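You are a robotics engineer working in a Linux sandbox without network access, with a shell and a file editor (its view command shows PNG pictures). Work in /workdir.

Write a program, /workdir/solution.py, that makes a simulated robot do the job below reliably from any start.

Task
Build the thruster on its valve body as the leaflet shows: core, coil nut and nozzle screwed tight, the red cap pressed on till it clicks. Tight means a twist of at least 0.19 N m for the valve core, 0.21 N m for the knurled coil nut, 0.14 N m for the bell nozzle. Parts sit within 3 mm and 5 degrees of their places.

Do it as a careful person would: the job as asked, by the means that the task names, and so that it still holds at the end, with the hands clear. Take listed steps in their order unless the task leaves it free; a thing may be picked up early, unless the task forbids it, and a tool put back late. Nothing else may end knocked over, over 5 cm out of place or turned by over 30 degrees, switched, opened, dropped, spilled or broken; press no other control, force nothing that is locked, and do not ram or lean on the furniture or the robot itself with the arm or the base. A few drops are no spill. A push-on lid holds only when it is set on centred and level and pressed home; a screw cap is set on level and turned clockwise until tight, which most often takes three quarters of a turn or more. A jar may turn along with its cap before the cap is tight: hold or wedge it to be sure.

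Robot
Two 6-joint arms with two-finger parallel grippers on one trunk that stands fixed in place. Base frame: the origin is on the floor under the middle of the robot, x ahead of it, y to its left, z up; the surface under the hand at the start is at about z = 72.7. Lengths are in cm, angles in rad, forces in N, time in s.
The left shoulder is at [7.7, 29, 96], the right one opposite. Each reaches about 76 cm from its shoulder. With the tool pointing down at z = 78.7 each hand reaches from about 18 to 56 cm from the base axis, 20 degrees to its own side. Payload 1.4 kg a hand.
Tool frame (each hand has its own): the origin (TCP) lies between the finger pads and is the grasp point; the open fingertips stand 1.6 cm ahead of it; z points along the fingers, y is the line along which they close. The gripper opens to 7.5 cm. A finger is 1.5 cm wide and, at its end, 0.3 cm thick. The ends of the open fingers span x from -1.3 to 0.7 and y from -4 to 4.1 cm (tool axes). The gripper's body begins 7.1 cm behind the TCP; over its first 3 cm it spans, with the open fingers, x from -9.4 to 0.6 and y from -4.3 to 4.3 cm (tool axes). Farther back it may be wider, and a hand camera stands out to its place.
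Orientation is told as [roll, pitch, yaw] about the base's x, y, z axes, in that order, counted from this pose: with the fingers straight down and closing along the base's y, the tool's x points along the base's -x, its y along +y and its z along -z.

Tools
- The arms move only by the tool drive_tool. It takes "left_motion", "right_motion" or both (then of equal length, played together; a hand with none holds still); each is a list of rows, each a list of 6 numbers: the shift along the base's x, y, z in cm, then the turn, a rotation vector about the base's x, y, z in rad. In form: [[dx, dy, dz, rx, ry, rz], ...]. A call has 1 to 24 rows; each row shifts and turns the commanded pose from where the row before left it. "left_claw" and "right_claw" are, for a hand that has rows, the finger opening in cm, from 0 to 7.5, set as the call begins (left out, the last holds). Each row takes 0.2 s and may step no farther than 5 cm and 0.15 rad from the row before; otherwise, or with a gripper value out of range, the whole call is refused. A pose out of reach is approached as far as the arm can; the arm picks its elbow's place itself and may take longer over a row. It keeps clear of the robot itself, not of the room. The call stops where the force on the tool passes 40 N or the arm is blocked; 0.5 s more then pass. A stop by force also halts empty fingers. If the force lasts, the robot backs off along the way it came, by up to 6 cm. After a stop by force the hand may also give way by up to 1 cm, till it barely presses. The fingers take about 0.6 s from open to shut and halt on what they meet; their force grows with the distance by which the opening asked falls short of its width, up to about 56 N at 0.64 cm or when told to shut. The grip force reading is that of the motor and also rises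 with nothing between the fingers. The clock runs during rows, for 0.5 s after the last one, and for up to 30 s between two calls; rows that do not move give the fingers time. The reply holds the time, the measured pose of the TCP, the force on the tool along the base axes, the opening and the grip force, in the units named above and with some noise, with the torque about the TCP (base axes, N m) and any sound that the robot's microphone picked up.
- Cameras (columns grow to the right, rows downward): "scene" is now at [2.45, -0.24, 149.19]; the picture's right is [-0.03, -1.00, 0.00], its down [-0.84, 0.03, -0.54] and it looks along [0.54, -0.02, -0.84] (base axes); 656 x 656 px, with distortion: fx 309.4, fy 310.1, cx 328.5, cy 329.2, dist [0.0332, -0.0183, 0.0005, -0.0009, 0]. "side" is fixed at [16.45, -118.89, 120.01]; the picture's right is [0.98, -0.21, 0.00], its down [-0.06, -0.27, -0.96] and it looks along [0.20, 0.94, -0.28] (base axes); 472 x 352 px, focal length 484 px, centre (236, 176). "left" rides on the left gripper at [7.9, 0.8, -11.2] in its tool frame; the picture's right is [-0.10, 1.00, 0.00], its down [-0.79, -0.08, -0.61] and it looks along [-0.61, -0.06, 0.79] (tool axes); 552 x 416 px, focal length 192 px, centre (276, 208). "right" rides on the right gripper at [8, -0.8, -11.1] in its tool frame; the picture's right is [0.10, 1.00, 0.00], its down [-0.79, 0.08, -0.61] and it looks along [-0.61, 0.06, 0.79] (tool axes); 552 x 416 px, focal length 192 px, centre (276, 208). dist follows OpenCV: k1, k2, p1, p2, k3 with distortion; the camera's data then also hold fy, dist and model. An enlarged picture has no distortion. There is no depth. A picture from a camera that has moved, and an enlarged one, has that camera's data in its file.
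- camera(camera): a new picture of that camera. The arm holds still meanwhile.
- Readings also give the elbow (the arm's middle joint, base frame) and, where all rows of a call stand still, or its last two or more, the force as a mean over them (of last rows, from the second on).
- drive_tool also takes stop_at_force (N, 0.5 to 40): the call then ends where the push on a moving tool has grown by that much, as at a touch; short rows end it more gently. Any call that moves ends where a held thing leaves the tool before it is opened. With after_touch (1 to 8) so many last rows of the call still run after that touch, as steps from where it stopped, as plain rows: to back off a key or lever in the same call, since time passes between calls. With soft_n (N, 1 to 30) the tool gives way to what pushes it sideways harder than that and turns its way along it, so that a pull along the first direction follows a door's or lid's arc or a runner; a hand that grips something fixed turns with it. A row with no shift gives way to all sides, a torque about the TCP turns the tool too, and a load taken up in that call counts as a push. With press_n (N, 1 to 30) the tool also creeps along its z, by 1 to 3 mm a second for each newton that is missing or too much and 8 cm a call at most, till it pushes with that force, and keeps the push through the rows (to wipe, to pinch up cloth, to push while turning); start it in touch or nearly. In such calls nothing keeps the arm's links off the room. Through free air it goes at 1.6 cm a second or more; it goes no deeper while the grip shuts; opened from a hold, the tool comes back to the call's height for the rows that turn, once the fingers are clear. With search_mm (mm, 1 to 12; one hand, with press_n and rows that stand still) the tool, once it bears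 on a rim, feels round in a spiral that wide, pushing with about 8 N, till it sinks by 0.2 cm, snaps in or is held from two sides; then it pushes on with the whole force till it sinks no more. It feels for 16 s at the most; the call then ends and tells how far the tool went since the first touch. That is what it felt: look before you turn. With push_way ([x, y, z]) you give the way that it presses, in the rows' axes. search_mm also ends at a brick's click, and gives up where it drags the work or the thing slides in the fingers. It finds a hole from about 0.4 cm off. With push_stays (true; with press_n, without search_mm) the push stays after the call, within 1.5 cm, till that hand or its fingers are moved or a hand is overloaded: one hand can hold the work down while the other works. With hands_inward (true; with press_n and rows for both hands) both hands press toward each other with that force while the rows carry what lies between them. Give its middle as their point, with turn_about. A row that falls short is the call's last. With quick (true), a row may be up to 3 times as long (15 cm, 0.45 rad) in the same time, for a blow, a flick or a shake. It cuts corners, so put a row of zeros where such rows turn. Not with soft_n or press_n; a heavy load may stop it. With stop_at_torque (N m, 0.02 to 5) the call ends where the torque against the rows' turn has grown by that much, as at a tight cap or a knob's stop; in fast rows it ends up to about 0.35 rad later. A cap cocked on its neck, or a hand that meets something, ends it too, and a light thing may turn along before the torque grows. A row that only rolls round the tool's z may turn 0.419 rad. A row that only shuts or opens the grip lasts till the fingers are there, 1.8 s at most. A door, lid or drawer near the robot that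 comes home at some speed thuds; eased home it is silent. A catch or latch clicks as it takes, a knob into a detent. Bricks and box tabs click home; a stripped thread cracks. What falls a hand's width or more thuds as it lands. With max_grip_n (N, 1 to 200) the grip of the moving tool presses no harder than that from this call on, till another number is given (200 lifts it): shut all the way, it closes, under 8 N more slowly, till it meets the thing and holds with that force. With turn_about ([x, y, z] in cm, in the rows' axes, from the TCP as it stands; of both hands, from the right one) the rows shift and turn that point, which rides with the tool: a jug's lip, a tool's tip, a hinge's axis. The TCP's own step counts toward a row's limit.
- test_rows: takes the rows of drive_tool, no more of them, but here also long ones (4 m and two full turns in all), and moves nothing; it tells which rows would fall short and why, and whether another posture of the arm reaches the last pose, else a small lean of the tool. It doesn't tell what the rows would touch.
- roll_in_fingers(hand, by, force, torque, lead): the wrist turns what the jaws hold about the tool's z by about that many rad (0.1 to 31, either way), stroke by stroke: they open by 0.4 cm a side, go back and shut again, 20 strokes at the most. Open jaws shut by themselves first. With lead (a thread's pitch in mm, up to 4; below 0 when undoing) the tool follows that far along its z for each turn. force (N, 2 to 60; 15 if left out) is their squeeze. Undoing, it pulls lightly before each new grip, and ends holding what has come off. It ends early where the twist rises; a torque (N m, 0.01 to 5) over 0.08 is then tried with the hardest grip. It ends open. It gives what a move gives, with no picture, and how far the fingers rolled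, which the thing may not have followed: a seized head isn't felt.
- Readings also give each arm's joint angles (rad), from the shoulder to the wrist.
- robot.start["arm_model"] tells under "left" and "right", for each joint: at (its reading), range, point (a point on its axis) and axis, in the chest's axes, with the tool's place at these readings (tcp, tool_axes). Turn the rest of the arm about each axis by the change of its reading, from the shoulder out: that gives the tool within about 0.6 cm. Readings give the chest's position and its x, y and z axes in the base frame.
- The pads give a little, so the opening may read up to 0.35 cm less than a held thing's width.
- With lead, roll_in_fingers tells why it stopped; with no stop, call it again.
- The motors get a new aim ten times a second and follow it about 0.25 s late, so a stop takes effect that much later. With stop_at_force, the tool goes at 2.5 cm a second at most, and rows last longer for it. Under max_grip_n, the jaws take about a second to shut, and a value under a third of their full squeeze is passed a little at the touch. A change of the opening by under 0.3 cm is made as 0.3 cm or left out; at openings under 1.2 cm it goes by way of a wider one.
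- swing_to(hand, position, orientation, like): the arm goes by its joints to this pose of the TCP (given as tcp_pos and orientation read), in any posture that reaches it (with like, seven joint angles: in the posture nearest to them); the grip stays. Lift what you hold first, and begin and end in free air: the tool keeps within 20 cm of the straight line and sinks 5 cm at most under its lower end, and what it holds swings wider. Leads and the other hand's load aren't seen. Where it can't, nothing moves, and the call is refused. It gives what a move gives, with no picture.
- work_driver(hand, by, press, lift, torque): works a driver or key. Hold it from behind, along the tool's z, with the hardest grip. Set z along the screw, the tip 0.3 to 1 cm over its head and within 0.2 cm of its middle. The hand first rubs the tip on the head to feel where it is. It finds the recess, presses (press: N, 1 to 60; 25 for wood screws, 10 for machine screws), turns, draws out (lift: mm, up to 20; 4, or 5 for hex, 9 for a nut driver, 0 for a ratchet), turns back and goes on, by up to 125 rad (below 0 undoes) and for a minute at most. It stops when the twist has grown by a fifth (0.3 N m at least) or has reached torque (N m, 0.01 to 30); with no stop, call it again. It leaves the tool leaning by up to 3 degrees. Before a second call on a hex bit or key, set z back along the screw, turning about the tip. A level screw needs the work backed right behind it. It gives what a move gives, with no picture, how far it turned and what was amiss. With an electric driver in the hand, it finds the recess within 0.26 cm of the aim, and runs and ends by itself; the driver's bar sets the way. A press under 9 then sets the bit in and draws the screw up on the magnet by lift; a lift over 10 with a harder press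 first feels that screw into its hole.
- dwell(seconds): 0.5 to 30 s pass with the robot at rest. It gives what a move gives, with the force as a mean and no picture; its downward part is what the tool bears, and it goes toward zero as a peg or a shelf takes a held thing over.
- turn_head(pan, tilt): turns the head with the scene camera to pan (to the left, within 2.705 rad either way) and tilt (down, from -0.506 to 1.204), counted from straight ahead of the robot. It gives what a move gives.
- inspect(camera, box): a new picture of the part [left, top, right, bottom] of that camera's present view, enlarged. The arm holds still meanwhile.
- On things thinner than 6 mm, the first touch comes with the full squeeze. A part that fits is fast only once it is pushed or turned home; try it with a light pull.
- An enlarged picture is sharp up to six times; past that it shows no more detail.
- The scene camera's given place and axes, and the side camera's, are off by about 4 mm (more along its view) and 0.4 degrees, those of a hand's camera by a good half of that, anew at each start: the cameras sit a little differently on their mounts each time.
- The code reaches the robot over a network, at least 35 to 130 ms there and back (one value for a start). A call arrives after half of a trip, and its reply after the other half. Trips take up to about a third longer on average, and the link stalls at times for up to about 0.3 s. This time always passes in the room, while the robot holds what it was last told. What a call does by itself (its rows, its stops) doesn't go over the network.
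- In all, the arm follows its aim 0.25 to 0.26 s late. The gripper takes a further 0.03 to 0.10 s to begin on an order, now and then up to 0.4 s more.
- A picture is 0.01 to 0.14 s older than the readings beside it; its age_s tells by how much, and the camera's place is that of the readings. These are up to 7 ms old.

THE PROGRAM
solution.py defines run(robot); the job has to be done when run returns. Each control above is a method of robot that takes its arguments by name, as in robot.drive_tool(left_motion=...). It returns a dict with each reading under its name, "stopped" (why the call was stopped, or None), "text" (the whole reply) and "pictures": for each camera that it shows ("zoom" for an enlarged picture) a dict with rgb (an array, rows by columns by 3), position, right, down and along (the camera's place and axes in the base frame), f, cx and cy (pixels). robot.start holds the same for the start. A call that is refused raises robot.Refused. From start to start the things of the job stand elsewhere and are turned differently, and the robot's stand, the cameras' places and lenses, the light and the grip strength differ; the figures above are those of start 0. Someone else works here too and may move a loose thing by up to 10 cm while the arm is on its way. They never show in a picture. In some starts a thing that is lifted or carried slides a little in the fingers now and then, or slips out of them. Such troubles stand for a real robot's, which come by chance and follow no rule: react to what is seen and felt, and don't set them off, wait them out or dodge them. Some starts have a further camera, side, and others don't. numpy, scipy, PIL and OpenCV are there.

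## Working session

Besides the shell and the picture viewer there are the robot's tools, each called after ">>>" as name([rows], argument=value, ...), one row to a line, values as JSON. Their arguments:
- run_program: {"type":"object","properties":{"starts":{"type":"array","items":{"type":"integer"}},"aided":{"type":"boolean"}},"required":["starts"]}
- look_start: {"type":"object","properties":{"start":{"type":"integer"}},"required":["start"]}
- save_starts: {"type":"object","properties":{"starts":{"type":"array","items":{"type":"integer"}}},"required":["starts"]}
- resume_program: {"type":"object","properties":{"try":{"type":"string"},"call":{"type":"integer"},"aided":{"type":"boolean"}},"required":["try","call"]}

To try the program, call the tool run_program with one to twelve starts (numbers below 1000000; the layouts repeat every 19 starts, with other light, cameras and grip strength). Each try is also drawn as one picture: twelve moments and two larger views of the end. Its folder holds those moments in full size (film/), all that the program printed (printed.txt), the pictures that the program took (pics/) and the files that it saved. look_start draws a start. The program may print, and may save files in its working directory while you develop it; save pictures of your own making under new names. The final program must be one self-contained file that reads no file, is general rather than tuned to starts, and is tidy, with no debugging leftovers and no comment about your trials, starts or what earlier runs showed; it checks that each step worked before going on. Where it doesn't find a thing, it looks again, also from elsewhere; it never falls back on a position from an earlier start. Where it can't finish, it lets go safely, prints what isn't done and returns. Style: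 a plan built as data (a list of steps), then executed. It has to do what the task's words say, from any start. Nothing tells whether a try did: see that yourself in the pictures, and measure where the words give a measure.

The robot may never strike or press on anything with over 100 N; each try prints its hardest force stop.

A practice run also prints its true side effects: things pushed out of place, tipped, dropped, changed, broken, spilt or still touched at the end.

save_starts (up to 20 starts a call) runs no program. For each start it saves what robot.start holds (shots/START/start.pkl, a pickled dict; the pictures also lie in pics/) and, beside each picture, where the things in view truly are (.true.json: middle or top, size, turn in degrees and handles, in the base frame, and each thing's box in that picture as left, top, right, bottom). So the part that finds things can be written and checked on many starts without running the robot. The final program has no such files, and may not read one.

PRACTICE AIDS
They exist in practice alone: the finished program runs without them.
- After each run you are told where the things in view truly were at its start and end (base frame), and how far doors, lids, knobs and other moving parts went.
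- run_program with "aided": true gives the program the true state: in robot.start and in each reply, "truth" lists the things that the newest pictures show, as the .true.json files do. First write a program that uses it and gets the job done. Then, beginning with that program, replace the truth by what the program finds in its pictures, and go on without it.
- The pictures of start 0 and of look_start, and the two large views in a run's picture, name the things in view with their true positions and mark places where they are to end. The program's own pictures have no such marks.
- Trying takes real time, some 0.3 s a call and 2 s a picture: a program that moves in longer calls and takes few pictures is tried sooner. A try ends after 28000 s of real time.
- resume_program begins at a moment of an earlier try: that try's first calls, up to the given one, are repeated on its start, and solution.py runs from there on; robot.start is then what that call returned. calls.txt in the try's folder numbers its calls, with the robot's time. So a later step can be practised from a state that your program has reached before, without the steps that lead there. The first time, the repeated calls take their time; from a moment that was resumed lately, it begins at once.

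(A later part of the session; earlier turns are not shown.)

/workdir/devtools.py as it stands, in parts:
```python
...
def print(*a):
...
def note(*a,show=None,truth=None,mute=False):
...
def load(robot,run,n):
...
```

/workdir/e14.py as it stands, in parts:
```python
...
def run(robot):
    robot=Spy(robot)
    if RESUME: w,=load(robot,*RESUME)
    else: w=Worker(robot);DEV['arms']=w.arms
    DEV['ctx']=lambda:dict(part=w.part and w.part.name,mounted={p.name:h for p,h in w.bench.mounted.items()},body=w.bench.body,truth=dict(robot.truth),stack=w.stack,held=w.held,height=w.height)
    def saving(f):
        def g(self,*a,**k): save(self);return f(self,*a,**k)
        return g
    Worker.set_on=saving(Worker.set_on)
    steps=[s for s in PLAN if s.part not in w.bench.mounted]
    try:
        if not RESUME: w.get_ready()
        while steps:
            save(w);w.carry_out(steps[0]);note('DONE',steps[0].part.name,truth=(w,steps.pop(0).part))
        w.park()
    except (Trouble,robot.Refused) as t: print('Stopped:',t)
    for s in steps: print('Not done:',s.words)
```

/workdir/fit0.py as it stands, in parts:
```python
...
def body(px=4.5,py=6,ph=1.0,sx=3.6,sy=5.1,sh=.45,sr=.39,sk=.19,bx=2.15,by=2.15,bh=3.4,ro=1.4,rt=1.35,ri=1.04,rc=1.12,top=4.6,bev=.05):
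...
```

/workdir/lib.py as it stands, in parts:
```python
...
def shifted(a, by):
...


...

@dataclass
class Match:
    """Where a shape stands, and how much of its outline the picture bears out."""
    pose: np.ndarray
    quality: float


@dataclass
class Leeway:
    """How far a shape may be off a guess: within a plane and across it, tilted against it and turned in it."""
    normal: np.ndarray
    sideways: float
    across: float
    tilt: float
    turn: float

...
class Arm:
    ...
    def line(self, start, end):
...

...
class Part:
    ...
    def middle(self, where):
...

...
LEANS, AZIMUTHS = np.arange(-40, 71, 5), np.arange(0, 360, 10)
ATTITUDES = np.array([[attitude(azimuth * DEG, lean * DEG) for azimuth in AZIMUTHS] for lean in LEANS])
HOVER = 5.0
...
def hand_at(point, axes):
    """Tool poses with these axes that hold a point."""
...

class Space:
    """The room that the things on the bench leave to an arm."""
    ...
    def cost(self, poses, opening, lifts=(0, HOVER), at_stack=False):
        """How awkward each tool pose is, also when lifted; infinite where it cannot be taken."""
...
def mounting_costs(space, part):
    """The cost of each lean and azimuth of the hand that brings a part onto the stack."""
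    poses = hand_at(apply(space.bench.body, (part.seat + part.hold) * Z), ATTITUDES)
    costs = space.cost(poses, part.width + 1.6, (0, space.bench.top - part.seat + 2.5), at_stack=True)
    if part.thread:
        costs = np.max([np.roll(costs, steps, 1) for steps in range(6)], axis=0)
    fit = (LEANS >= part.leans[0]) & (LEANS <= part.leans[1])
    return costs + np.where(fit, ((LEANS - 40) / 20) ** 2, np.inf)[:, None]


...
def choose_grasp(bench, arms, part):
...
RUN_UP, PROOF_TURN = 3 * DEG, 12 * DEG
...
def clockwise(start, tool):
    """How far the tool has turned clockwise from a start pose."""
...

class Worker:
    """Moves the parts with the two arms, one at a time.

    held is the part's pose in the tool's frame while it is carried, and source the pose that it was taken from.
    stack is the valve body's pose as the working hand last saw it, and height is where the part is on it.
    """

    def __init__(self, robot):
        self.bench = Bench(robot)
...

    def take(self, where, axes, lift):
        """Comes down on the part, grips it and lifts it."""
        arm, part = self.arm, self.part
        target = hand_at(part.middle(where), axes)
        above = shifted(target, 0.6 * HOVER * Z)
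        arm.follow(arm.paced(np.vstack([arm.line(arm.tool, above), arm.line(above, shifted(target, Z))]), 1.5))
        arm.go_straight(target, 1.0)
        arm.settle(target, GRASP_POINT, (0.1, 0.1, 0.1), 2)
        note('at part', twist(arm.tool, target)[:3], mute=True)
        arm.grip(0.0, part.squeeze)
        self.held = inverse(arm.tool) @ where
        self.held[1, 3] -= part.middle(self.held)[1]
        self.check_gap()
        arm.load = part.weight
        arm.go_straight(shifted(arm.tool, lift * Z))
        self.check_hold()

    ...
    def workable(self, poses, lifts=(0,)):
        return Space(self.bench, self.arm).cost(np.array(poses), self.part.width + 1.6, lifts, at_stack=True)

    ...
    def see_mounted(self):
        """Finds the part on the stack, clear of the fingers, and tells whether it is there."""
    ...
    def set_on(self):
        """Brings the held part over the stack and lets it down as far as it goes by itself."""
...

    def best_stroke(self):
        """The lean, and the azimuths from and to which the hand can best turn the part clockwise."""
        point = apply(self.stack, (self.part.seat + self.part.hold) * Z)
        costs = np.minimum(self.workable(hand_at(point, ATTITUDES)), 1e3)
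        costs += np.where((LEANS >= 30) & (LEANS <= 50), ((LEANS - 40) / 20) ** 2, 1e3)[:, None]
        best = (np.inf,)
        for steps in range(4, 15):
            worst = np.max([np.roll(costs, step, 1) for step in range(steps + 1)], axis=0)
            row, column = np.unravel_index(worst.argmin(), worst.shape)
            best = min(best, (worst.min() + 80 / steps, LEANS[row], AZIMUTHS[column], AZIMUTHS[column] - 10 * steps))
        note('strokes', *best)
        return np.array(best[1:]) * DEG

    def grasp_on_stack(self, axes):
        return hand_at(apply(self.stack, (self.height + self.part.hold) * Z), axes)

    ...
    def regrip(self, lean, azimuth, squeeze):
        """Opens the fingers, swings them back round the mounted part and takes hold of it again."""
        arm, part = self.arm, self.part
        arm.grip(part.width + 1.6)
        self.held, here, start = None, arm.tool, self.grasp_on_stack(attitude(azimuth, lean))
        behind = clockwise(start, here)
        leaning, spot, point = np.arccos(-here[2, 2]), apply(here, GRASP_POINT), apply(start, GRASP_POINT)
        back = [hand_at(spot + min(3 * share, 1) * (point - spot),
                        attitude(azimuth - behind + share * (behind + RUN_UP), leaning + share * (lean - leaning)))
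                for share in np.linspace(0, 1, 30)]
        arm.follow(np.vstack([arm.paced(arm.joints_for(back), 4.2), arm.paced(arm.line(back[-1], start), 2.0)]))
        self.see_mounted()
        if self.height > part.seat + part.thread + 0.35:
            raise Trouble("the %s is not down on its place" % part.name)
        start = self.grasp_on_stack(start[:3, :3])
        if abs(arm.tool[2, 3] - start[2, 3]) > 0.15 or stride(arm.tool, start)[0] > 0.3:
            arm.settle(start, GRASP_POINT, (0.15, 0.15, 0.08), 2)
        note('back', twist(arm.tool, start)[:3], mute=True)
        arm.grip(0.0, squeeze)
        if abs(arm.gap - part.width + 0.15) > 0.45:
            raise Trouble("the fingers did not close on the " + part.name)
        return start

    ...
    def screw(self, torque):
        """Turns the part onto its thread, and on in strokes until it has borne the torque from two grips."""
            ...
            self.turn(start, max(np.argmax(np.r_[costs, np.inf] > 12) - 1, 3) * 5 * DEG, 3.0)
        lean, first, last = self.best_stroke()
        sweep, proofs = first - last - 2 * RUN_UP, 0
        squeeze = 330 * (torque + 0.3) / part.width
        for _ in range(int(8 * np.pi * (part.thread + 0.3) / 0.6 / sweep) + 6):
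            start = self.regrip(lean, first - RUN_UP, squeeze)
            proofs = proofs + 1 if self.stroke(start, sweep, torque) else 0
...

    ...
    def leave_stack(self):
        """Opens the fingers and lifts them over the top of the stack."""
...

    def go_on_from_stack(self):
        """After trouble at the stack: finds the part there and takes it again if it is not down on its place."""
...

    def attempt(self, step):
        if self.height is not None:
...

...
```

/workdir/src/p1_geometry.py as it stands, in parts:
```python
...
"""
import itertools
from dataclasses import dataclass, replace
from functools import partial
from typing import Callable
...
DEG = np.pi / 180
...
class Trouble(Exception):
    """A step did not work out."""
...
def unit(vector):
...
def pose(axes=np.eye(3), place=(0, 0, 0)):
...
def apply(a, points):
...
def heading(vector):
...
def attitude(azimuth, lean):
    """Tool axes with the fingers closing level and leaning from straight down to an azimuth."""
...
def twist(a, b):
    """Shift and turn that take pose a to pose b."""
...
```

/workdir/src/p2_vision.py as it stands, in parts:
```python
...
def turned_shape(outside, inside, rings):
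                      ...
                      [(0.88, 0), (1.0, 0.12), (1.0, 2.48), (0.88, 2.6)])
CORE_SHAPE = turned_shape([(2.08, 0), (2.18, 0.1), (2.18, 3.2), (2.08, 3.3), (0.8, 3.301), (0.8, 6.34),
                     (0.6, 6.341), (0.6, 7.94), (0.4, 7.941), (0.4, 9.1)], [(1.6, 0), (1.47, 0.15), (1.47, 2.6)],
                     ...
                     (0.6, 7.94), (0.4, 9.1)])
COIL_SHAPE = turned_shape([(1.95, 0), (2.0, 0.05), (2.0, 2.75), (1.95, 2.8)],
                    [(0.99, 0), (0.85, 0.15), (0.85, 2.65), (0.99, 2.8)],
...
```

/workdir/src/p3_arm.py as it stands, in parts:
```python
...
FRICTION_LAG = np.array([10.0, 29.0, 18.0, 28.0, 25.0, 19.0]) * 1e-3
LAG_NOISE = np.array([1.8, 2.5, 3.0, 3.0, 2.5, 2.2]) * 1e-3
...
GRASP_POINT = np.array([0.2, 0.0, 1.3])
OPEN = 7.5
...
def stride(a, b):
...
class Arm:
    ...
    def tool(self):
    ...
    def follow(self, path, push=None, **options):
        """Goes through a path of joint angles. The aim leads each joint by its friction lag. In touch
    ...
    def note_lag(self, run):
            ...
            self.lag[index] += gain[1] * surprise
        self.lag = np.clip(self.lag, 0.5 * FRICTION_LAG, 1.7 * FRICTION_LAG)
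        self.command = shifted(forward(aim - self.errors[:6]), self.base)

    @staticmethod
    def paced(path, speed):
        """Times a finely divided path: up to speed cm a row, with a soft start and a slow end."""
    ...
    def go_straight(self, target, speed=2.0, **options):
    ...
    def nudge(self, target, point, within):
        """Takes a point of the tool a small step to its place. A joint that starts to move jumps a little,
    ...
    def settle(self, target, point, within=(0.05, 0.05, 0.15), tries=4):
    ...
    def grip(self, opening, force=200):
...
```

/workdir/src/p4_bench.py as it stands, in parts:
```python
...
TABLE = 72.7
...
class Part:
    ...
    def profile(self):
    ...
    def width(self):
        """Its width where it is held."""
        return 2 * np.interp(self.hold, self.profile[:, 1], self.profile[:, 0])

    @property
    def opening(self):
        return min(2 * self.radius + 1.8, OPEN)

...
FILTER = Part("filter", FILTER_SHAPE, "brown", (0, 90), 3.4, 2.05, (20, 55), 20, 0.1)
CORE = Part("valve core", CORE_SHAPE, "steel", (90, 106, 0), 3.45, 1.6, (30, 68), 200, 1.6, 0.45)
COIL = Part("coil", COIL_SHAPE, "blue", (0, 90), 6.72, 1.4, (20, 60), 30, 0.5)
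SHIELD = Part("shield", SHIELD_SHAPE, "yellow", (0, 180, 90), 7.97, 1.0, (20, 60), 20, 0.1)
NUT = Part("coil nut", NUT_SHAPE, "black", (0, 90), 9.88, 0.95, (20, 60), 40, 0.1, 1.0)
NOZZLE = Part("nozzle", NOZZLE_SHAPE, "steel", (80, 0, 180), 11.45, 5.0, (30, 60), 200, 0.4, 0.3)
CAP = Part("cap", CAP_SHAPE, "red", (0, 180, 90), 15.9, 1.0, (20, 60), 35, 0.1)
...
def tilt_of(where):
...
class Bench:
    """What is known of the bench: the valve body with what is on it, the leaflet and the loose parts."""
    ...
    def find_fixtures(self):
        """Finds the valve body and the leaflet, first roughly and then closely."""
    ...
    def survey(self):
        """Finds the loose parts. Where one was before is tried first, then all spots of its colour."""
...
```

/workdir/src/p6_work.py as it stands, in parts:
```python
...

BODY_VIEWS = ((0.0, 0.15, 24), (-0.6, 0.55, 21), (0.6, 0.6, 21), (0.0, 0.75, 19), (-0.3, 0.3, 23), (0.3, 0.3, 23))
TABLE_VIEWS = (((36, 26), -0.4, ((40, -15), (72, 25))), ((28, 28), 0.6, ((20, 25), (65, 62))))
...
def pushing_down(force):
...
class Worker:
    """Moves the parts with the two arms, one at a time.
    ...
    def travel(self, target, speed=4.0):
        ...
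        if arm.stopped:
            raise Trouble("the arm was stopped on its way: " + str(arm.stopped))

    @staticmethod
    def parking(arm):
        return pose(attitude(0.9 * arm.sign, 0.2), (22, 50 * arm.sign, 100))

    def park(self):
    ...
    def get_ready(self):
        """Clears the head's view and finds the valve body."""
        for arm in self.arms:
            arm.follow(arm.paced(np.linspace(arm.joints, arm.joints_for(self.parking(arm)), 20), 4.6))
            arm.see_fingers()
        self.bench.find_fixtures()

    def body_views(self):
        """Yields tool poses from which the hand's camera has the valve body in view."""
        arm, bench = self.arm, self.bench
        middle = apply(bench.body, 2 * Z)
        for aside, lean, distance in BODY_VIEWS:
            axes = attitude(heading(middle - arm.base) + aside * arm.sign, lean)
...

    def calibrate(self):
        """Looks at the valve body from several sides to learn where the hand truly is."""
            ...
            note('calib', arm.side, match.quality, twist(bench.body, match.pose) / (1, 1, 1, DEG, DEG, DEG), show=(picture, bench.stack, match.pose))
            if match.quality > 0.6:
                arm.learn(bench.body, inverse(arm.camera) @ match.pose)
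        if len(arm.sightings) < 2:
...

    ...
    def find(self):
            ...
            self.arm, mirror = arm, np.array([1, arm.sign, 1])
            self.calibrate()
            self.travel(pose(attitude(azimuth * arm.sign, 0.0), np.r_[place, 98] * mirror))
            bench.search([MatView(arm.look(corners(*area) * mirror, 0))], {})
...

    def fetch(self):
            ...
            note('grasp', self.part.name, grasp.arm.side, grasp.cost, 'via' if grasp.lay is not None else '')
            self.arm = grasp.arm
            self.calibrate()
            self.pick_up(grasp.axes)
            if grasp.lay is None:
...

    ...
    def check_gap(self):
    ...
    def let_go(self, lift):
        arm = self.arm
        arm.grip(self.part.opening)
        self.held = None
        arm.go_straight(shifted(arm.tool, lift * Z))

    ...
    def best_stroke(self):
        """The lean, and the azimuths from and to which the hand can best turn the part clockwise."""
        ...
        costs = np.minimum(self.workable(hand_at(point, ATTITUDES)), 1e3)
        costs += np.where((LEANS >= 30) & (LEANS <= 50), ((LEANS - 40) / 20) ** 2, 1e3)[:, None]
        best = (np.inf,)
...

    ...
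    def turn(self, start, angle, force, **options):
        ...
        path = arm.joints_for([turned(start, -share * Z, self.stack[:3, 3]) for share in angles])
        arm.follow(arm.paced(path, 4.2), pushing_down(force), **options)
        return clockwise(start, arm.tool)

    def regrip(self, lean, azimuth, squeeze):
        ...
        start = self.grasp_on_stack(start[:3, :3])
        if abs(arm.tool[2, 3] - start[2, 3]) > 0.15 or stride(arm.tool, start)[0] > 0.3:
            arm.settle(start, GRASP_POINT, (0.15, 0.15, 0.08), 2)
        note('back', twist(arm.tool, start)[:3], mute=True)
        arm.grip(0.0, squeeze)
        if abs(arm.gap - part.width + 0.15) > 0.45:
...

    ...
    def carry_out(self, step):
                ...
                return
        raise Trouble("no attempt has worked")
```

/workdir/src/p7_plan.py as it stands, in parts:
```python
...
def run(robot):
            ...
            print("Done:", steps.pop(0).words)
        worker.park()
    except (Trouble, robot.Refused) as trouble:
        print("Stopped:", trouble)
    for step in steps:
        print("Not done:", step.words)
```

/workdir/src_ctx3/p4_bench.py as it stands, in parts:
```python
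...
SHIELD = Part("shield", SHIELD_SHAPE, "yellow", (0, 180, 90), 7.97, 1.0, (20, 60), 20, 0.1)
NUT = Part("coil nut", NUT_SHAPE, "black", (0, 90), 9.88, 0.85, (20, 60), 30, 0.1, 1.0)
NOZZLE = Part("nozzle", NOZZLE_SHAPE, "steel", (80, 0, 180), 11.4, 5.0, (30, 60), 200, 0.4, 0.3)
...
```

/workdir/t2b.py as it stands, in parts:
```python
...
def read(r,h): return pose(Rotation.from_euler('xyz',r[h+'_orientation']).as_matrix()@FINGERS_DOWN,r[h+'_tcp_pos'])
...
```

```bash
cd /workdir; cp -r src src_ctx4; python - <<'E'
import re
def sub(f,a,b,n=1):
    s=open(f).read(); assert s.count(a)>=1,(f,a); assert n is None or s.count(a)==n,(f,a,s.count(a)); open(f,'w').write(s.replace(a,b))
f='src/p2_vision.py'
s=open(f).read()
i=s.index('CORE_SHAPE =');j=s.index('COIL_SHAPE =')
s=s[:i]+'''CORE_SHAPE = turned_shape([(2.0, 0), (2.1, 0.1), (2.14, 0.35), (2.14, 2.47), (2.1, 2.48), (2.1, 3.2), (2.0, 3.3),
                           (0.8, 3.301), (0.8, 6.2), (0.58, 6.35), (0.58, 7.83), (0.38, 7.98), (0.38, 9.0), (0.3, 9.1)],
                          [(1.6, 0), (1.47, 0.15), (1.47, 2.6)],
                          [(2.0, 0), (1.47, 0.15), (2.14, 0.35), (2.14, 2.47), (2.1, 2.7), (2.1, 3.2), (0.8, 6.2),
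                           (0.58, 7.83), (0.3, 9.1)])
'''+s[j:]
open(f,'w').write(s)
f='src/p3_arm.py'
sub(f,'''        self.lag = np.clip(self.lag, 0.5 * FRICTION_LAG, 1.7 * FRICTION_LAG)
''','''        self.lag = np.clip(self.lag, 0.5 * FRICTION_LAG, 1.7 * FRICTION_LAG)
        aim = np.clip(aim, unbent - self.lag - 4 * LAG_NOISE, unbent + self.lag + 4 * LAG_NOISE)
''')
f='src/p4_bench.py'
sub(f,'''        """Its width where it is held."""
        return 2 * np.interp(self.hold, self.profile[:, 1], self.profile[:, 0])
''','''        return 2 * self.radius
''')
sub(f,'return min(2 * self.radius + 1.8, OPEN)','return self.width + 1.8')
sub(f,'3.45, 1.6, (30, 68)','3.4, 1.6, (35, 68)')
sub(f,'1.6, 0.45)','1.6, 0.5)')
sub(f,'9.88, 0.95','9.88, 0.85')
sub(f,'11.45, 5.0','11.45, 4.1')
f='src/p6_work.py'
sub(f,'BODY_VIEWS = ((0.0, 0.15, 24), (-0.6, 0.55, 21), (0.6, 0.6, 21), (0.0, 0.75, 19), (-0.3, 0.3, 23), (0.3, 0.3, 23))',
 'BODY_VIEWS = ((0.0, 0.15), (-0.6, 0.55), (0.6, 0.6), (0.0, 0.8), (-0.3, 0.4), (0.3, 0.4), (0.0, 0.5))')
sub(f,'''            raise Trouble("the arm was stopped on its way: " + str(arm.stopped))
''','''            raise Trouble("the arm was stopped on its way: " + str(arm.stopped))
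        if stride(arm.tool, target)[0] > 1.0:
            note('off after travel', twist(arm.tool, target))
            arm.go_straight(target)
''')
sub(f,'''        """Clears the head's view and finds the valve body."""
''','''        """Clears the head's view, finds everything on the bench and lets each hand get its bearings."""
''')
sub(f,'''        self.bench.find_fixtures()
''','''        self.bench.find_fixtures()
        self.bench.survey()
        for self.arm in self.arms:
            self.calibrate()
            self.park()
''')
s=open(f).read()
i=s.index('        for aside, lean, distance in BODY_VIEWS');j=s.index('    def calibrate')
s=s[:i]+'''        sights = arm.lens[:3, 3] + np.outer(range(21, 37, 3), unit(arm.lens[:3, 2] + (0.12, 0, 0.1)))
        for aside, lean in BODY_VIEWS:
            axes = attitude(heading(middle - arm.base) + aside * arm.sign, lean)
            views = np.array([pose(axes, np.maximum(middle - axes @ sight, (-99, -99, TABLE + bench.top + 5)))
                              for sight in sights])
            costs = Space(bench, arm).cost(views, OPEN, (0,)) + 0.3 * np.arange(len(views))
            if np.isfinite(costs.min()):
                yield views[costs.argmin()]

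'''+s[j:]
open(f,'w').write(s)
sub(f,'''            if match.quality > 0.6:
                arm.learn''','''            if match.quality > 0.55:
                arm.learn''')
sub(f,'''            self.calibrate()
            self.travel(pose(attitude(azimuth''','''            self.travel(pose(attitude(azimuth''')
sub(f,'''            self.arm = grasp.arm
            self.calibrate()
''','''            self.arm = grasp.arm
''')
sub(f,'''        arm.grip(self.part.opening)
        self.held = None
''','''        if arm.gap > 0.8:
            arm.grip(self.part.opening)
        self.held, arm.load = None, 0.0
''')
sub(f,'np.where((LEANS >= 30) & (LEANS <= 50), ((LEANS - 40) / 20) ** 2, 1e3)','np.where((LEANS >= 35) & (LEANS <= 60), ((LEANS - 40) / 20) ** 2, 1e3)')
sub(f,'''        arm.follow(arm.paced(path, 4.2), pushing_down(force), **options)
''','''        arm.follow(arm.paced(path, 4.2), pushing_down(force), **options)
        self.check_gap()
''')
sub(f,'''        if abs(arm.tool[2, 3] - start[2, 3]) > 0.15 or stride(arm.tool, start)[0] > 0.3:
            arm.settle(start, GRASP_POINT, (0.15, 0.15, 0.08), 2)
        note('back', twist(arm.tool, start)[:3], mute=True)
''','''        for tries in range(4):
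            off = apply(arm.tool, GRASP_POINT) - apply(start, GRASP_POINT)
            if abs(off[2]) < 0.15 and np.linalg.norm(off) < 0.3 or tries and np.linalg.norm(off) > 0.7:
                break
            if tries == 3 or not arm.nudge(start, GRASP_POINT, (0.15, 0.15, 0.08)):
                break
        note('back', off, tries, mute=True)
        if np.linalg.norm(off) > 0.6:
            raise Trouble("the fingers do not get round the " + part.name)
''')
sub(f,'''        raise Trouble("no attempt has worked")''','''        raise Trouble("no attempt has worked")

    def withdraw(self):
        """Takes the working hand away, empty."""
        if self.held is not None:
            self.let_go(HOVER)
        if self.bench.left_edge is not None:
            self.park()''')
f='src/p7_plan.py'
sub(f,'''        worker.park()
    except (Trouble, robot.Refused) as trouble:
        print("Stopped:", trouble)
''','''    except (Trouble, robot.Refused) as trouble:
        print("Stopped:", trouble)
    with suppress(Trouble, robot.Refused):
        worker.withdraw()
''')
sub('src/p1_geometry.py','import itertools\n','import itertools\nfrom contextlib import suppress\n')
sub('e14.py','''        w.park()
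    except (Trouble,robot.Refused) as t: print('Stopped:',t)
''','''    except (Trouble,robot.Refused) as t: print('Stopped:',t)
    w.withdraw()
''')
E
./mk.sh e14.py; cat > t9.py <<'E'
from dv import *
import glob,json,lib
lib.note=lambda *a,**k:None
np.set_printoptions(suppress=True,precision=2,linewidth=200)
start=pickle.load(open(sorted(glob.glob('shots/*/start.pkl'))[0],'rb'))
class R0: start=start
ORDER=[FILTER,CORE,COIL,SHIELD,NUT,NOZZLE,CAP]
for f in sorted(glob.glob('runs/*/survey.pkl')):
    if len(sys.argv)>1 and not any(f'start{a}/' in f for a in sys.argv[1:]): continue
    scene,shots,truth=pickle.load(open(f,'rb'));it=iter(shots)
    class R:
        start={'pictures':{'scene':scene}}
        def inspect(s,**k): return {'pictures':{'zoom':next(it)}}
    b=Bench(R());b.find_fixtures();b.survey()
    w=Worker(R0);w.bench=b;arms=w.arms
    s=f[9:16]+f' {b.body[:2,3].round()}'
    for w.arm in arms:
        s+=' v'+','.join('%.0f'%np.linalg.norm((v@w.arm.lens)[:3,3]-b.body[:3,3]-2*Z) for v in w.body_views())
    s+='\n   '
    t=time.time()
    for p in ORDER:
        try:
            for k in range(2):
                g=choose_grasp(b,arms,p)
                s+=f' |{p.name[-4:]} {g.arm.side[0]} {g.cost:.1f} {np.degrees(np.arctan2(-g.axes[2,0],-g.axes[2,2])):.0f}'
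                if g.lay is None:break
                s+=f' via {g.lay[:2,3].round()} t{tilt_of(g.lay)/DEG:.0f}';b.loose[p]=g.lay
            if p.thread:
                w.part=p;w.stack=b.body
                for w.arm in arms:
                    r=w.best_stroke()/DEG;s+=' %s%.0f/%.0f'%(w.arm.side[0].upper() if w.arm is g.arm else w.arm.side[0],r[0],r[1]-r[2])
        except Trouble as e: s+=f' |{p.name} FAIL'
        b.loose.pop(p,None);b.mounted[p]=p.seat
    print(s,f'{time.time()-t:.1f}s')
E
export OMP_NUM_THREADS=1 OPENBLAS_NUM_THREADS=1; python t9.py
```

```text
start19 [57. -6.] v25,22,22,27,27,22 v33,22,22,22,22,22,22
    |lter r 0.4 40 |core r 7.6 30 via [31.  8.] t90 |core l 1.2 -35 L55/90 r45/130 |coil l 0.9 45 |ield r 0.9 40 | nut r 1.1 40 l55/90 R55/130 |zzle r 7.3 5 via [ 34. -21.] t80 |zzle r 0.7 -30 l60/90 R50/110 |cap l 1.9 50 1.7s
start20 [51. -6.] v36,22,22,22,22,22,22 v22,22,22,22,22,22,22
    |lter r 0.4 40 |core r 1.2 -35 l50/110 R40/140 |coil l 0.6 40 |ield r 0.9 40 | nut r 1.1 40 l60/120 R40/140 |zzle l 3.8 -35 L60/110 r45/140 |cap r 1.0 40 0.3s
start21 [48.  4.] v22,22,22,22,22,22,22 v27,22,22,22,22,22,22
    |lter l 0.3 40 |core r 7.6 -5 via [ 32. -25.] t90 |core r 1.1 -35 l40/140 R45/140 |coil l 0.6 40 |ield l 0.9 40 | nut l 1.1 40 L40/140 r50/140 |zzle l 7.2 -0 via [34. 21.] t80 |zzle l 0.7 -30 L40/140 r45/120 |cap l 0.9 40 1.5s
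start22 [58.  9.] v30,22,22,22,22,22,22 v30,27,22,33,30,24
    |lter l 0.4 40 |core r 3.1 -30 l45/120 R50/50 |coil l 0.6 40 |ield l 1.5 45 | nut l 1.1 40 L50/120 r60/80 |zzle r 7.2 45 via [34. 21.] t80 |zzle l 0.7 -30 L55/120 r60/80 |cap l 1.0 40 1.0s
start23 [57.  9.] v30,22,22,22,22,22,22 v30,27,22,33,30,24
    |lter l 0.4 40 |core l 1.4 -35 L45/130 r50/70 |coil l 0.5 40 |ield l 1.2 45 | nut r 3.6 50 l45/120 R60/80 |zzle l 7.7 5 via [34. 21.] t80 |zzle l 0.7 -30 L50/120 r60/80 |cap l 1.0 40 1.0s
start24 [52.  4.] v24,22,22,22,22,22,22 v33,22,22,22,22,22,22
    |lter r 0.4 40 |core r 1.2 -35 l45/140 R45/110 |coil l 0.5 40 |ield r 1.0 40 | nut l 1.1 40 L45/140 r50/110 |zzle r 7.2 45 via [34. 21.] t80 |zzle l 0.7 -30 L45/120 r55/110 |cap l 1.0 40 1.0s
start25 [47. -6.] v27,22,22,22,22,22,22 v22,22,22,22,22,22,22
    |lter r 0.5 40 |core r 7.8 -15 via [ 32. -25.] t90 |core r 1.3 -35 l45/130 R40/140 |coil r 0.5 40 |ield l 0.9 40 | nut r 1.1 40 l45/120 R40/140 |zzle l 0.8 -30 L50/120 r40/140 |cap l 1.0 40 0.8s
start26 [52.  4.] v24,22,22,22,22,22,22 v33,22,22,22,22,22,22
    |lter l 0.4 40 |core l 4.0 -25 L40/140 r45/110 |coil l 0.7 40 |ield l 0.8 40 | nut r 1.2 45 l45/140 R50/110 |zzle r 7.2 40 via [34. 21.] t80 |zzle l 0.7 -30 L45/120 r55/110 |cap l 0.9 40 1.0s
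start27 [52.  8.] v22,22,22,22,22,22,22 v22,22,22,24,24,22
    |lter l 0.4 40 |core r 7.9 20 via [ 32. -29.] t90 |core r 1.2 -35 l40/140 R50/100 |coil l 0.5 40 |ield l 0.9 40 | nut r 1.4 45 l40/140 R55/100 |zzle l 7.2 5 via [34. 21.] t80 |zzle l 0.7 -30 L45/130 r55/100 |cap l 0.9 40 1.4s
start28 [56.  9.] v27,22,22,22,22,22,22 v27,25,22,30,30,24
    |lter l 0.4 40 |core r 7.6 45 via [33. 19.] t90 |core l 1.1 -35 L45/130 r50/80 |coil l 0.8 40 |ield l 0.9 40 | nut l 1.2 45 L50/130 r60/90 |zzle l 7.2 -0 via [34. 21.] t80 |zzle l 0.7 -30 L50/120 r60/80 |cap l 1.0 40 1.5s
```

```bash
cd /workdir; python - <<'E'
def sub(f,a,b,n=1):
    s=open(f).read(); assert s.count(a)>=1,(f,a); assert n is None or s.count(a)==n,(f,a,s.count(a)); open(f,'w').write(s.replace(a,b))
f='src/p6_work.py'
s=open(f).read()
i=s.index('    def best_stroke');j=s.index('    def grasp_on_stack')
s=s[:i]+'''    def best_stroke(self, arm):
        """How an arm can best turn the part clockwise."""
        poses = hand_at(apply(self.stack, (self.part.seat + self.part.hold) * Z), ATTITUDES)
        costs = np.minimum(Space(self.bench, arm).cost(poses, self.part.opening, (0,), at_stack=True), 1e3)
        costs += np.where((LEANS >= 35) & (LEANS <= 60), ((LEANS - 40) / 20) ** 2, 1e3)[:, None]
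        strokes = []
        for steps in range(4, 15):
            worst = np.max([np.roll(costs, step, 1) for step in range(steps + 1)], axis=0)
            row, column = np.unravel_index(worst.argmin(), worst.shape)
            strokes.append(Stroke(worst.min() + 80 / steps, arm, LEANS[row] * DEG, AZIMUTHS[column] * DEG, 10 * steps * DEG))
        return min(strokes, key=lambda stroke: stroke.cost)

    def change_hands(self):
        """Leaves the part on the stack to the other arm if that one reaches it much better."""
        stroke = min(map(self.best_stroke, self.arms), key=lambda stroke: stroke.cost - 2.5 * (stroke.arm is self.arm))
        note('strokes', stroke.arm.side, stroke.cost, stroke.lean / DEG, stroke.first / DEG, stroke.sweep / DEG)
        if stroke.arm is not self.arm:
            self.leave_stack()
            self.park()
            self.arm, self.stack = stroke.arm, self.bench.body
            if not self.hover_over_stack(stroke.midway):
                raise Trouble("the %s is not seen on the stack" % self.part.name)
            self.come_down(self.grasp_on_stack(stroke.midway))
        return stroke

'''+s[j:]
i=s.index('    def go_on_from_stack');j=s.index('    def attempt')
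s=s[:i]+'''    def hover_over_stack(self, axes):
        """Brings the open hand over the stack and tells whether the part is on it."""
        self.arm.claw = self.part.opening
        self.travel(hand_at(apply(self.stack, (self.bench.top + self.part.height + 2) * Z), axes))
        return self.see_mounted()

    def go_on_from_stack(self):
        """After trouble at the stack: finds the part there and takes it again if it is not down on its place."""
        part, axes = self.part, self.best_stroke(self.arm).midway
        if not self.hover_over_stack(axes):
            self.height = None
        elif self.height > part.seat + max(part.thread + 0.3, 0.22):
            self.take(self.stack @ pose(place=self.height * Z), axes, self.bench.top + 2.4 - self.height)
            self.set_on()
        else:
            self.come_down(self.grasp_on_stack(axes))

'''+s[j:]
open(f,'w').write(s)
sub(f,'''        lean, first, last = self.best_stroke()
        sweep, proofs = first - last - 2 * RUN_UP, 0
''','''        stroke = self.change_hands()
        sweep, proofs = stroke.sweep - 2 * RUN_UP, 0
''')
sub(f,'self.regrip(lean, first - RUN_UP, squeeze)','self.regrip(stroke.lean, stroke.first - RUN_UP, squeeze)')
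sub(f,'''            lean, first, last = self.best_stroke()
            self.regrip(lean, (first + last) / 2, part.squeeze)
''','''            stroke = self.change_hands()
            self.regrip(stroke.lean, stroke.first - stroke.sweep / 2, part.squeeze)
''')
sub(f,'''    def take(self, where, axes, lift):
        """Comes down on the part, grips it and lifts it."""
        arm, part = self.arm, self.part
        target = hand_at(part.middle(where), axes)
        above = shifted(target, 0.6 * HOVER * Z)
        arm.follow(arm.paced(np.vstack([arm.line(arm.tool, above), arm.line(above, shifted(target, Z))]), 1.5))
        arm.go_straight(target, 1.0)
        arm.settle(target, GRASP_POINT, (0.1, 0.1, 0.1), 2)
        note('at part', twist(arm.tool, target)[:3], mute=True)
''','''    def come_down(self, target):
        """Brings the open fingers down on either side of the part."""
        arm = self.arm
        above, near = (shifted(target, height * Z) for height in (arm.tool[2, 3] - target[2, 3] - 1.0, 1.0))
        arm.follow(arm.paced(np.vstack([arm.line(arm.tool, above), arm.line(above, near)]), 1.5))
        arm.go_straight(target, 1.0)
        if stride(arm.tool, target)[0] > 0.9:
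            raise Trouble("the fingers do not get round the " + self.part.name)
        arm.settle(target, GRASP_POINT, (0.1, 0.1, 0.1), 2)
        note('at part', twist(arm.tool, target)[:3], mute=True)

    def take(self, where, axes, lift):
        """Comes down on the part, grips it and lifts it."""
        arm, part = self.arm, self.part
        self.come_down(hand_at(part.middle(where), axes))
''')
sub(f,'''        arm.grip(part.width + 1.6)
''','''        arm.grip(part.opening)
''')
sub(f,'self.part.width + 1.6, lifts','self.part.opening, lifts')
sub('src/p5_planner.py','part.width + 1.6','part.opening')
sub(f,'''class Worker:''','''@dataclass
class Stroke:
    """A way to turn a part on the stack: the hand's lean, its first azimuth and how far it sweeps from there."""
    cost: float
    arm: Arm
    lean: float
    first: float
    sweep: float

    @property
    def midway(self):
        return attitude(self.first - self.sweep / 2, self.lean)


class Worker:''')
E
./mk.sh e14.py; python -m pyflakes lib.py 2>/dev/null | grep -v "'note'"
```

```text
(no output)
```

>>> run_program(starts=[29,30,41,42], aided=true)

```text
start 29: the program ran to its end; ended at 955 s after 552 calls; force stops 0; side effects: none; picture: runs/029_start29/film.png
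truly, at the start (base frame, cm): sintered gas filter middle [38.0, 4.0, 74.0], turned 154.0 degrees; solenoid coil middle [36.7, 36.3, 74.1], turned -178.0 degrees; coil shield middle [25.9, -3.9, 73.6], turned 89.0 degrees; valve core middle [42.4, 14.5, 74.8], turned -156.0 degrees; knurled coil nut middle [53.7, -1.8, 73.4], turned 13.0 degrees; bell nozzle middle [51.5, 25.1, 74.3], turned 48.0 degrees; nozzle dust cap middle [44.1, 33.3, 73.5], turned 92.0 degrees
truly, at the end (base frame, cm): sintered gas filter middle [52.0, 9.0, 77.4], turned 122.0 degrees; solenoid coil middle [51.9, 9.0, 80.8], turned 81.0 degrees; coil shield middle [52.0, 9.0, 81.6], turned -173.0 degrees; valve core middle [52.0, 9.0, 80.7], turned -169.0 degrees; knurled coil nut middle [52.0, 9.0, 83.2], turned 24.0 degrees; bell nozzle middle [52.0, 9.0, 86.9], turned -152.0 degrees; nozzle dust cap middle [52.0, 9.0, 89.4], turned 10.0 degrees; mirror segment middle [39.0, -52.0, 73.5], turned -96.0 degrees; mirror segment middle [39.0, -61.0, 73.5], turned -70.0 degrees; mirror segment middle [47.5, -52.0, 73.5], turned -76.0 degrees; mirror segment middle [47.5, -61.0, 73.5], turned -87.0 degrees

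start 30: the program ran to its end; ended at 980 s after 554 calls; force stops 0; side effects: none; picture: runs/029_start30/film.png
truly, at the start (base frame, cm): sintered gas filter middle [54.0, -8.1, 74.0], turned 78.0 degrees; solenoid coil middle [39.7, 18.9, 74.1], turned -36.0 degrees; coil shield middle [50.0, -35.2, 73.6], turned -91.0 degrees; valve core middle [43.1, -15.1, 74.8], turned 177.0 degrees; knurled coil nut middle [43.2, 9.1, 73.4], turned -16.0 degrees; bell nozzle middle [41.6, 40.7, 74.3], turned 78.0 degrees; nozzle dust cap middle [50.8, 19.6, 73.5], turned -4.0 degrees; leaflet middle [71.5, 12.8, 86.0], turned -95.0 degrees
truly, at the end (base frame, cm): sintered gas filter middle [52.0, 4.0, 77.4], turned 108.0 degrees; solenoid coil middle [52.0, 4.0, 80.8], turned 14.0 degrees; coil shield middle [51.9, 4.0, 81.6], turned -78.0 degrees; valve core middle [52.0, 4.0, 80.7], turned -127.0 degrees; knurled coil nut middle [52.0, 4.0, 83.2], turned -61.0 degrees; bell nozzle middle [52.0, 4.0, 86.9], turned 159.0 degrees; nozzle dust cap middle [52.0, 4.0, 89.4], turned -56.0 degrees; mirror segment middle [39.0, -57.0, 73.5], turned -96.0 degrees; mirror segment middle [39.0, -66.0, 73.5], turned -70.0 degrees; mirror segment middle [47.5, -57.0, 73.5], turned -76.0 degrees; mirror segment middle [47.5, -66.0, 73.5], turned -87.0 degrees
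Trouble: the fingers do not get round the coil nut

start 41: the program ran to its end; ended at 985 s after 565 calls; force stops 0; side effects: none; picture: runs/029_start41/film.png
truly, at the start (base frame, cm): sintered gas filter middle [55.9, 38.9, 74.0], turned 116.0 degrees; solenoid coil middle [42.7, 29.6, 74.1], turned -87.0 degrees; coil shield middle [52.2, -15.4, 73.6], turned -148.0 degrees; valve core middle [31.9, -25.5, 74.8], turned -91.0 degrees; knurled coil nut middle [47.0, 3.4, 73.4], turned 123.0 degrees; bell nozzle middle [51.5, -4.7, 74.3], turned 95.0 degrees; nozzle dust cap middle [52.8, 26.0, 73.5], turned 124.0 degrees; mirror segment middle [44.0, -52.0, 73.5], turned -96.0 degrees; mirror segment middle [44.0, -61.0, 73.5], turned -70.0 degrees; mirror segment middle [52.5, -52.0, 73.5], turned -76.0 degrees; mirror segment middle [52.5, -61.0, 73.5], turned -87.0 degrees; leaflet middle [71.8, 22.3, 86.0], turned -88.0 degrees
truly, at the end (base frame, cm): sintered gas filter middle [57.0, 9.0, 77.4], turned 87.0 degrees; solenoid coil middle [57.0, 9.0, 80.8], turned -169.0 degrees; coil shield middle [57.0, 8.9, 81.6], turned -89.0 degrees; valve core middle [57.0, 9.0, 80.7], turned -137.0 degrees; knurled coil nut middle [57.0, 9.0, 83.2], turned 119.0 degrees; bell nozzle middle [57.0, 9.0, 86.9], turned -95.0 degrees; nozzle dust cap middle [57.0, 9.0, 89.4], turned 73.0 degrees; mirror segment middle [44.0, -52.0, 73.5], turned -96.0 degrees; mirror segment middle [44.0, -61.0, 73.5], turned -70.0 degrees; mirror segment middle [52.5, -52.0, 73.5], turned -76.0 degrees; mirror segment middle [52.5, -61.0, 73.5], turned -87.0 degrees
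Trouble: the fingers do not get round the nozzle

start 42: the program ran to its end; ended at 1026 s after 616 calls; force stops 0; side effects: none; picture: runs/029_start42/film.png
truly, at the start (base frame, cm): sintered gas filter middle [46.9, 14.4, 74.0], turned -141.0 degrees; solenoid coil middle [53.8, 21.5, 74.1], turned -162.0 degrees; coil shield middle [44.7, -19.9, 73.6], turned 133.0 degrees; valve core middle [39.8, 3.1, 74.8], turned 69.0 degrees; knurled coil nut middle [58.0, -28.4, 73.4], turned -170.0 degrees; bell nozzle middle [52.4, 46.6, 74.3], turned -141.0 degrees; nozzle dust cap middle [54.1, 31.4, 73.5], turned 48.0 degrees
truly, at the end (base frame, cm): sintered gas filter middle [57.0, 9.0, 77.4], turned -98.0 degrees; solenoid coil middle [57.0, 8.9, 80.8], turned -176.0 degrees; coil shield middle [57.0, 8.9, 81.6], turned 53.0 degrees; valve core middle [57.0, 9.0, 80.7], turned -151.0 degrees; knurled coil nut middle [57.0, 9.0, 83.2], turned -158.0 degrees; bell nozzle middle [57.0, 9.0, 86.9], turned 130.0 degrees; nozzle dust cap middle [57.0, 9.0, 89.4], turned 4.0 degrees; mirror segment middle [44.0, -52.0, 73.5], turned -96.0 degrees; mirror segment middle [44.0, -61.0, 73.5], turned -70.0 degrees; mirror segment middle [52.5, -52.0, 73.5], turned -76.0 degrees; mirror segment middle [52.5, -61.0, 73.5], turned -87.0 degrees
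Trouble: the fingers do not get round the coil
Trouble: the fingers do not get round the coil nut
Trouble: the fingers do not get round the coil nut
```

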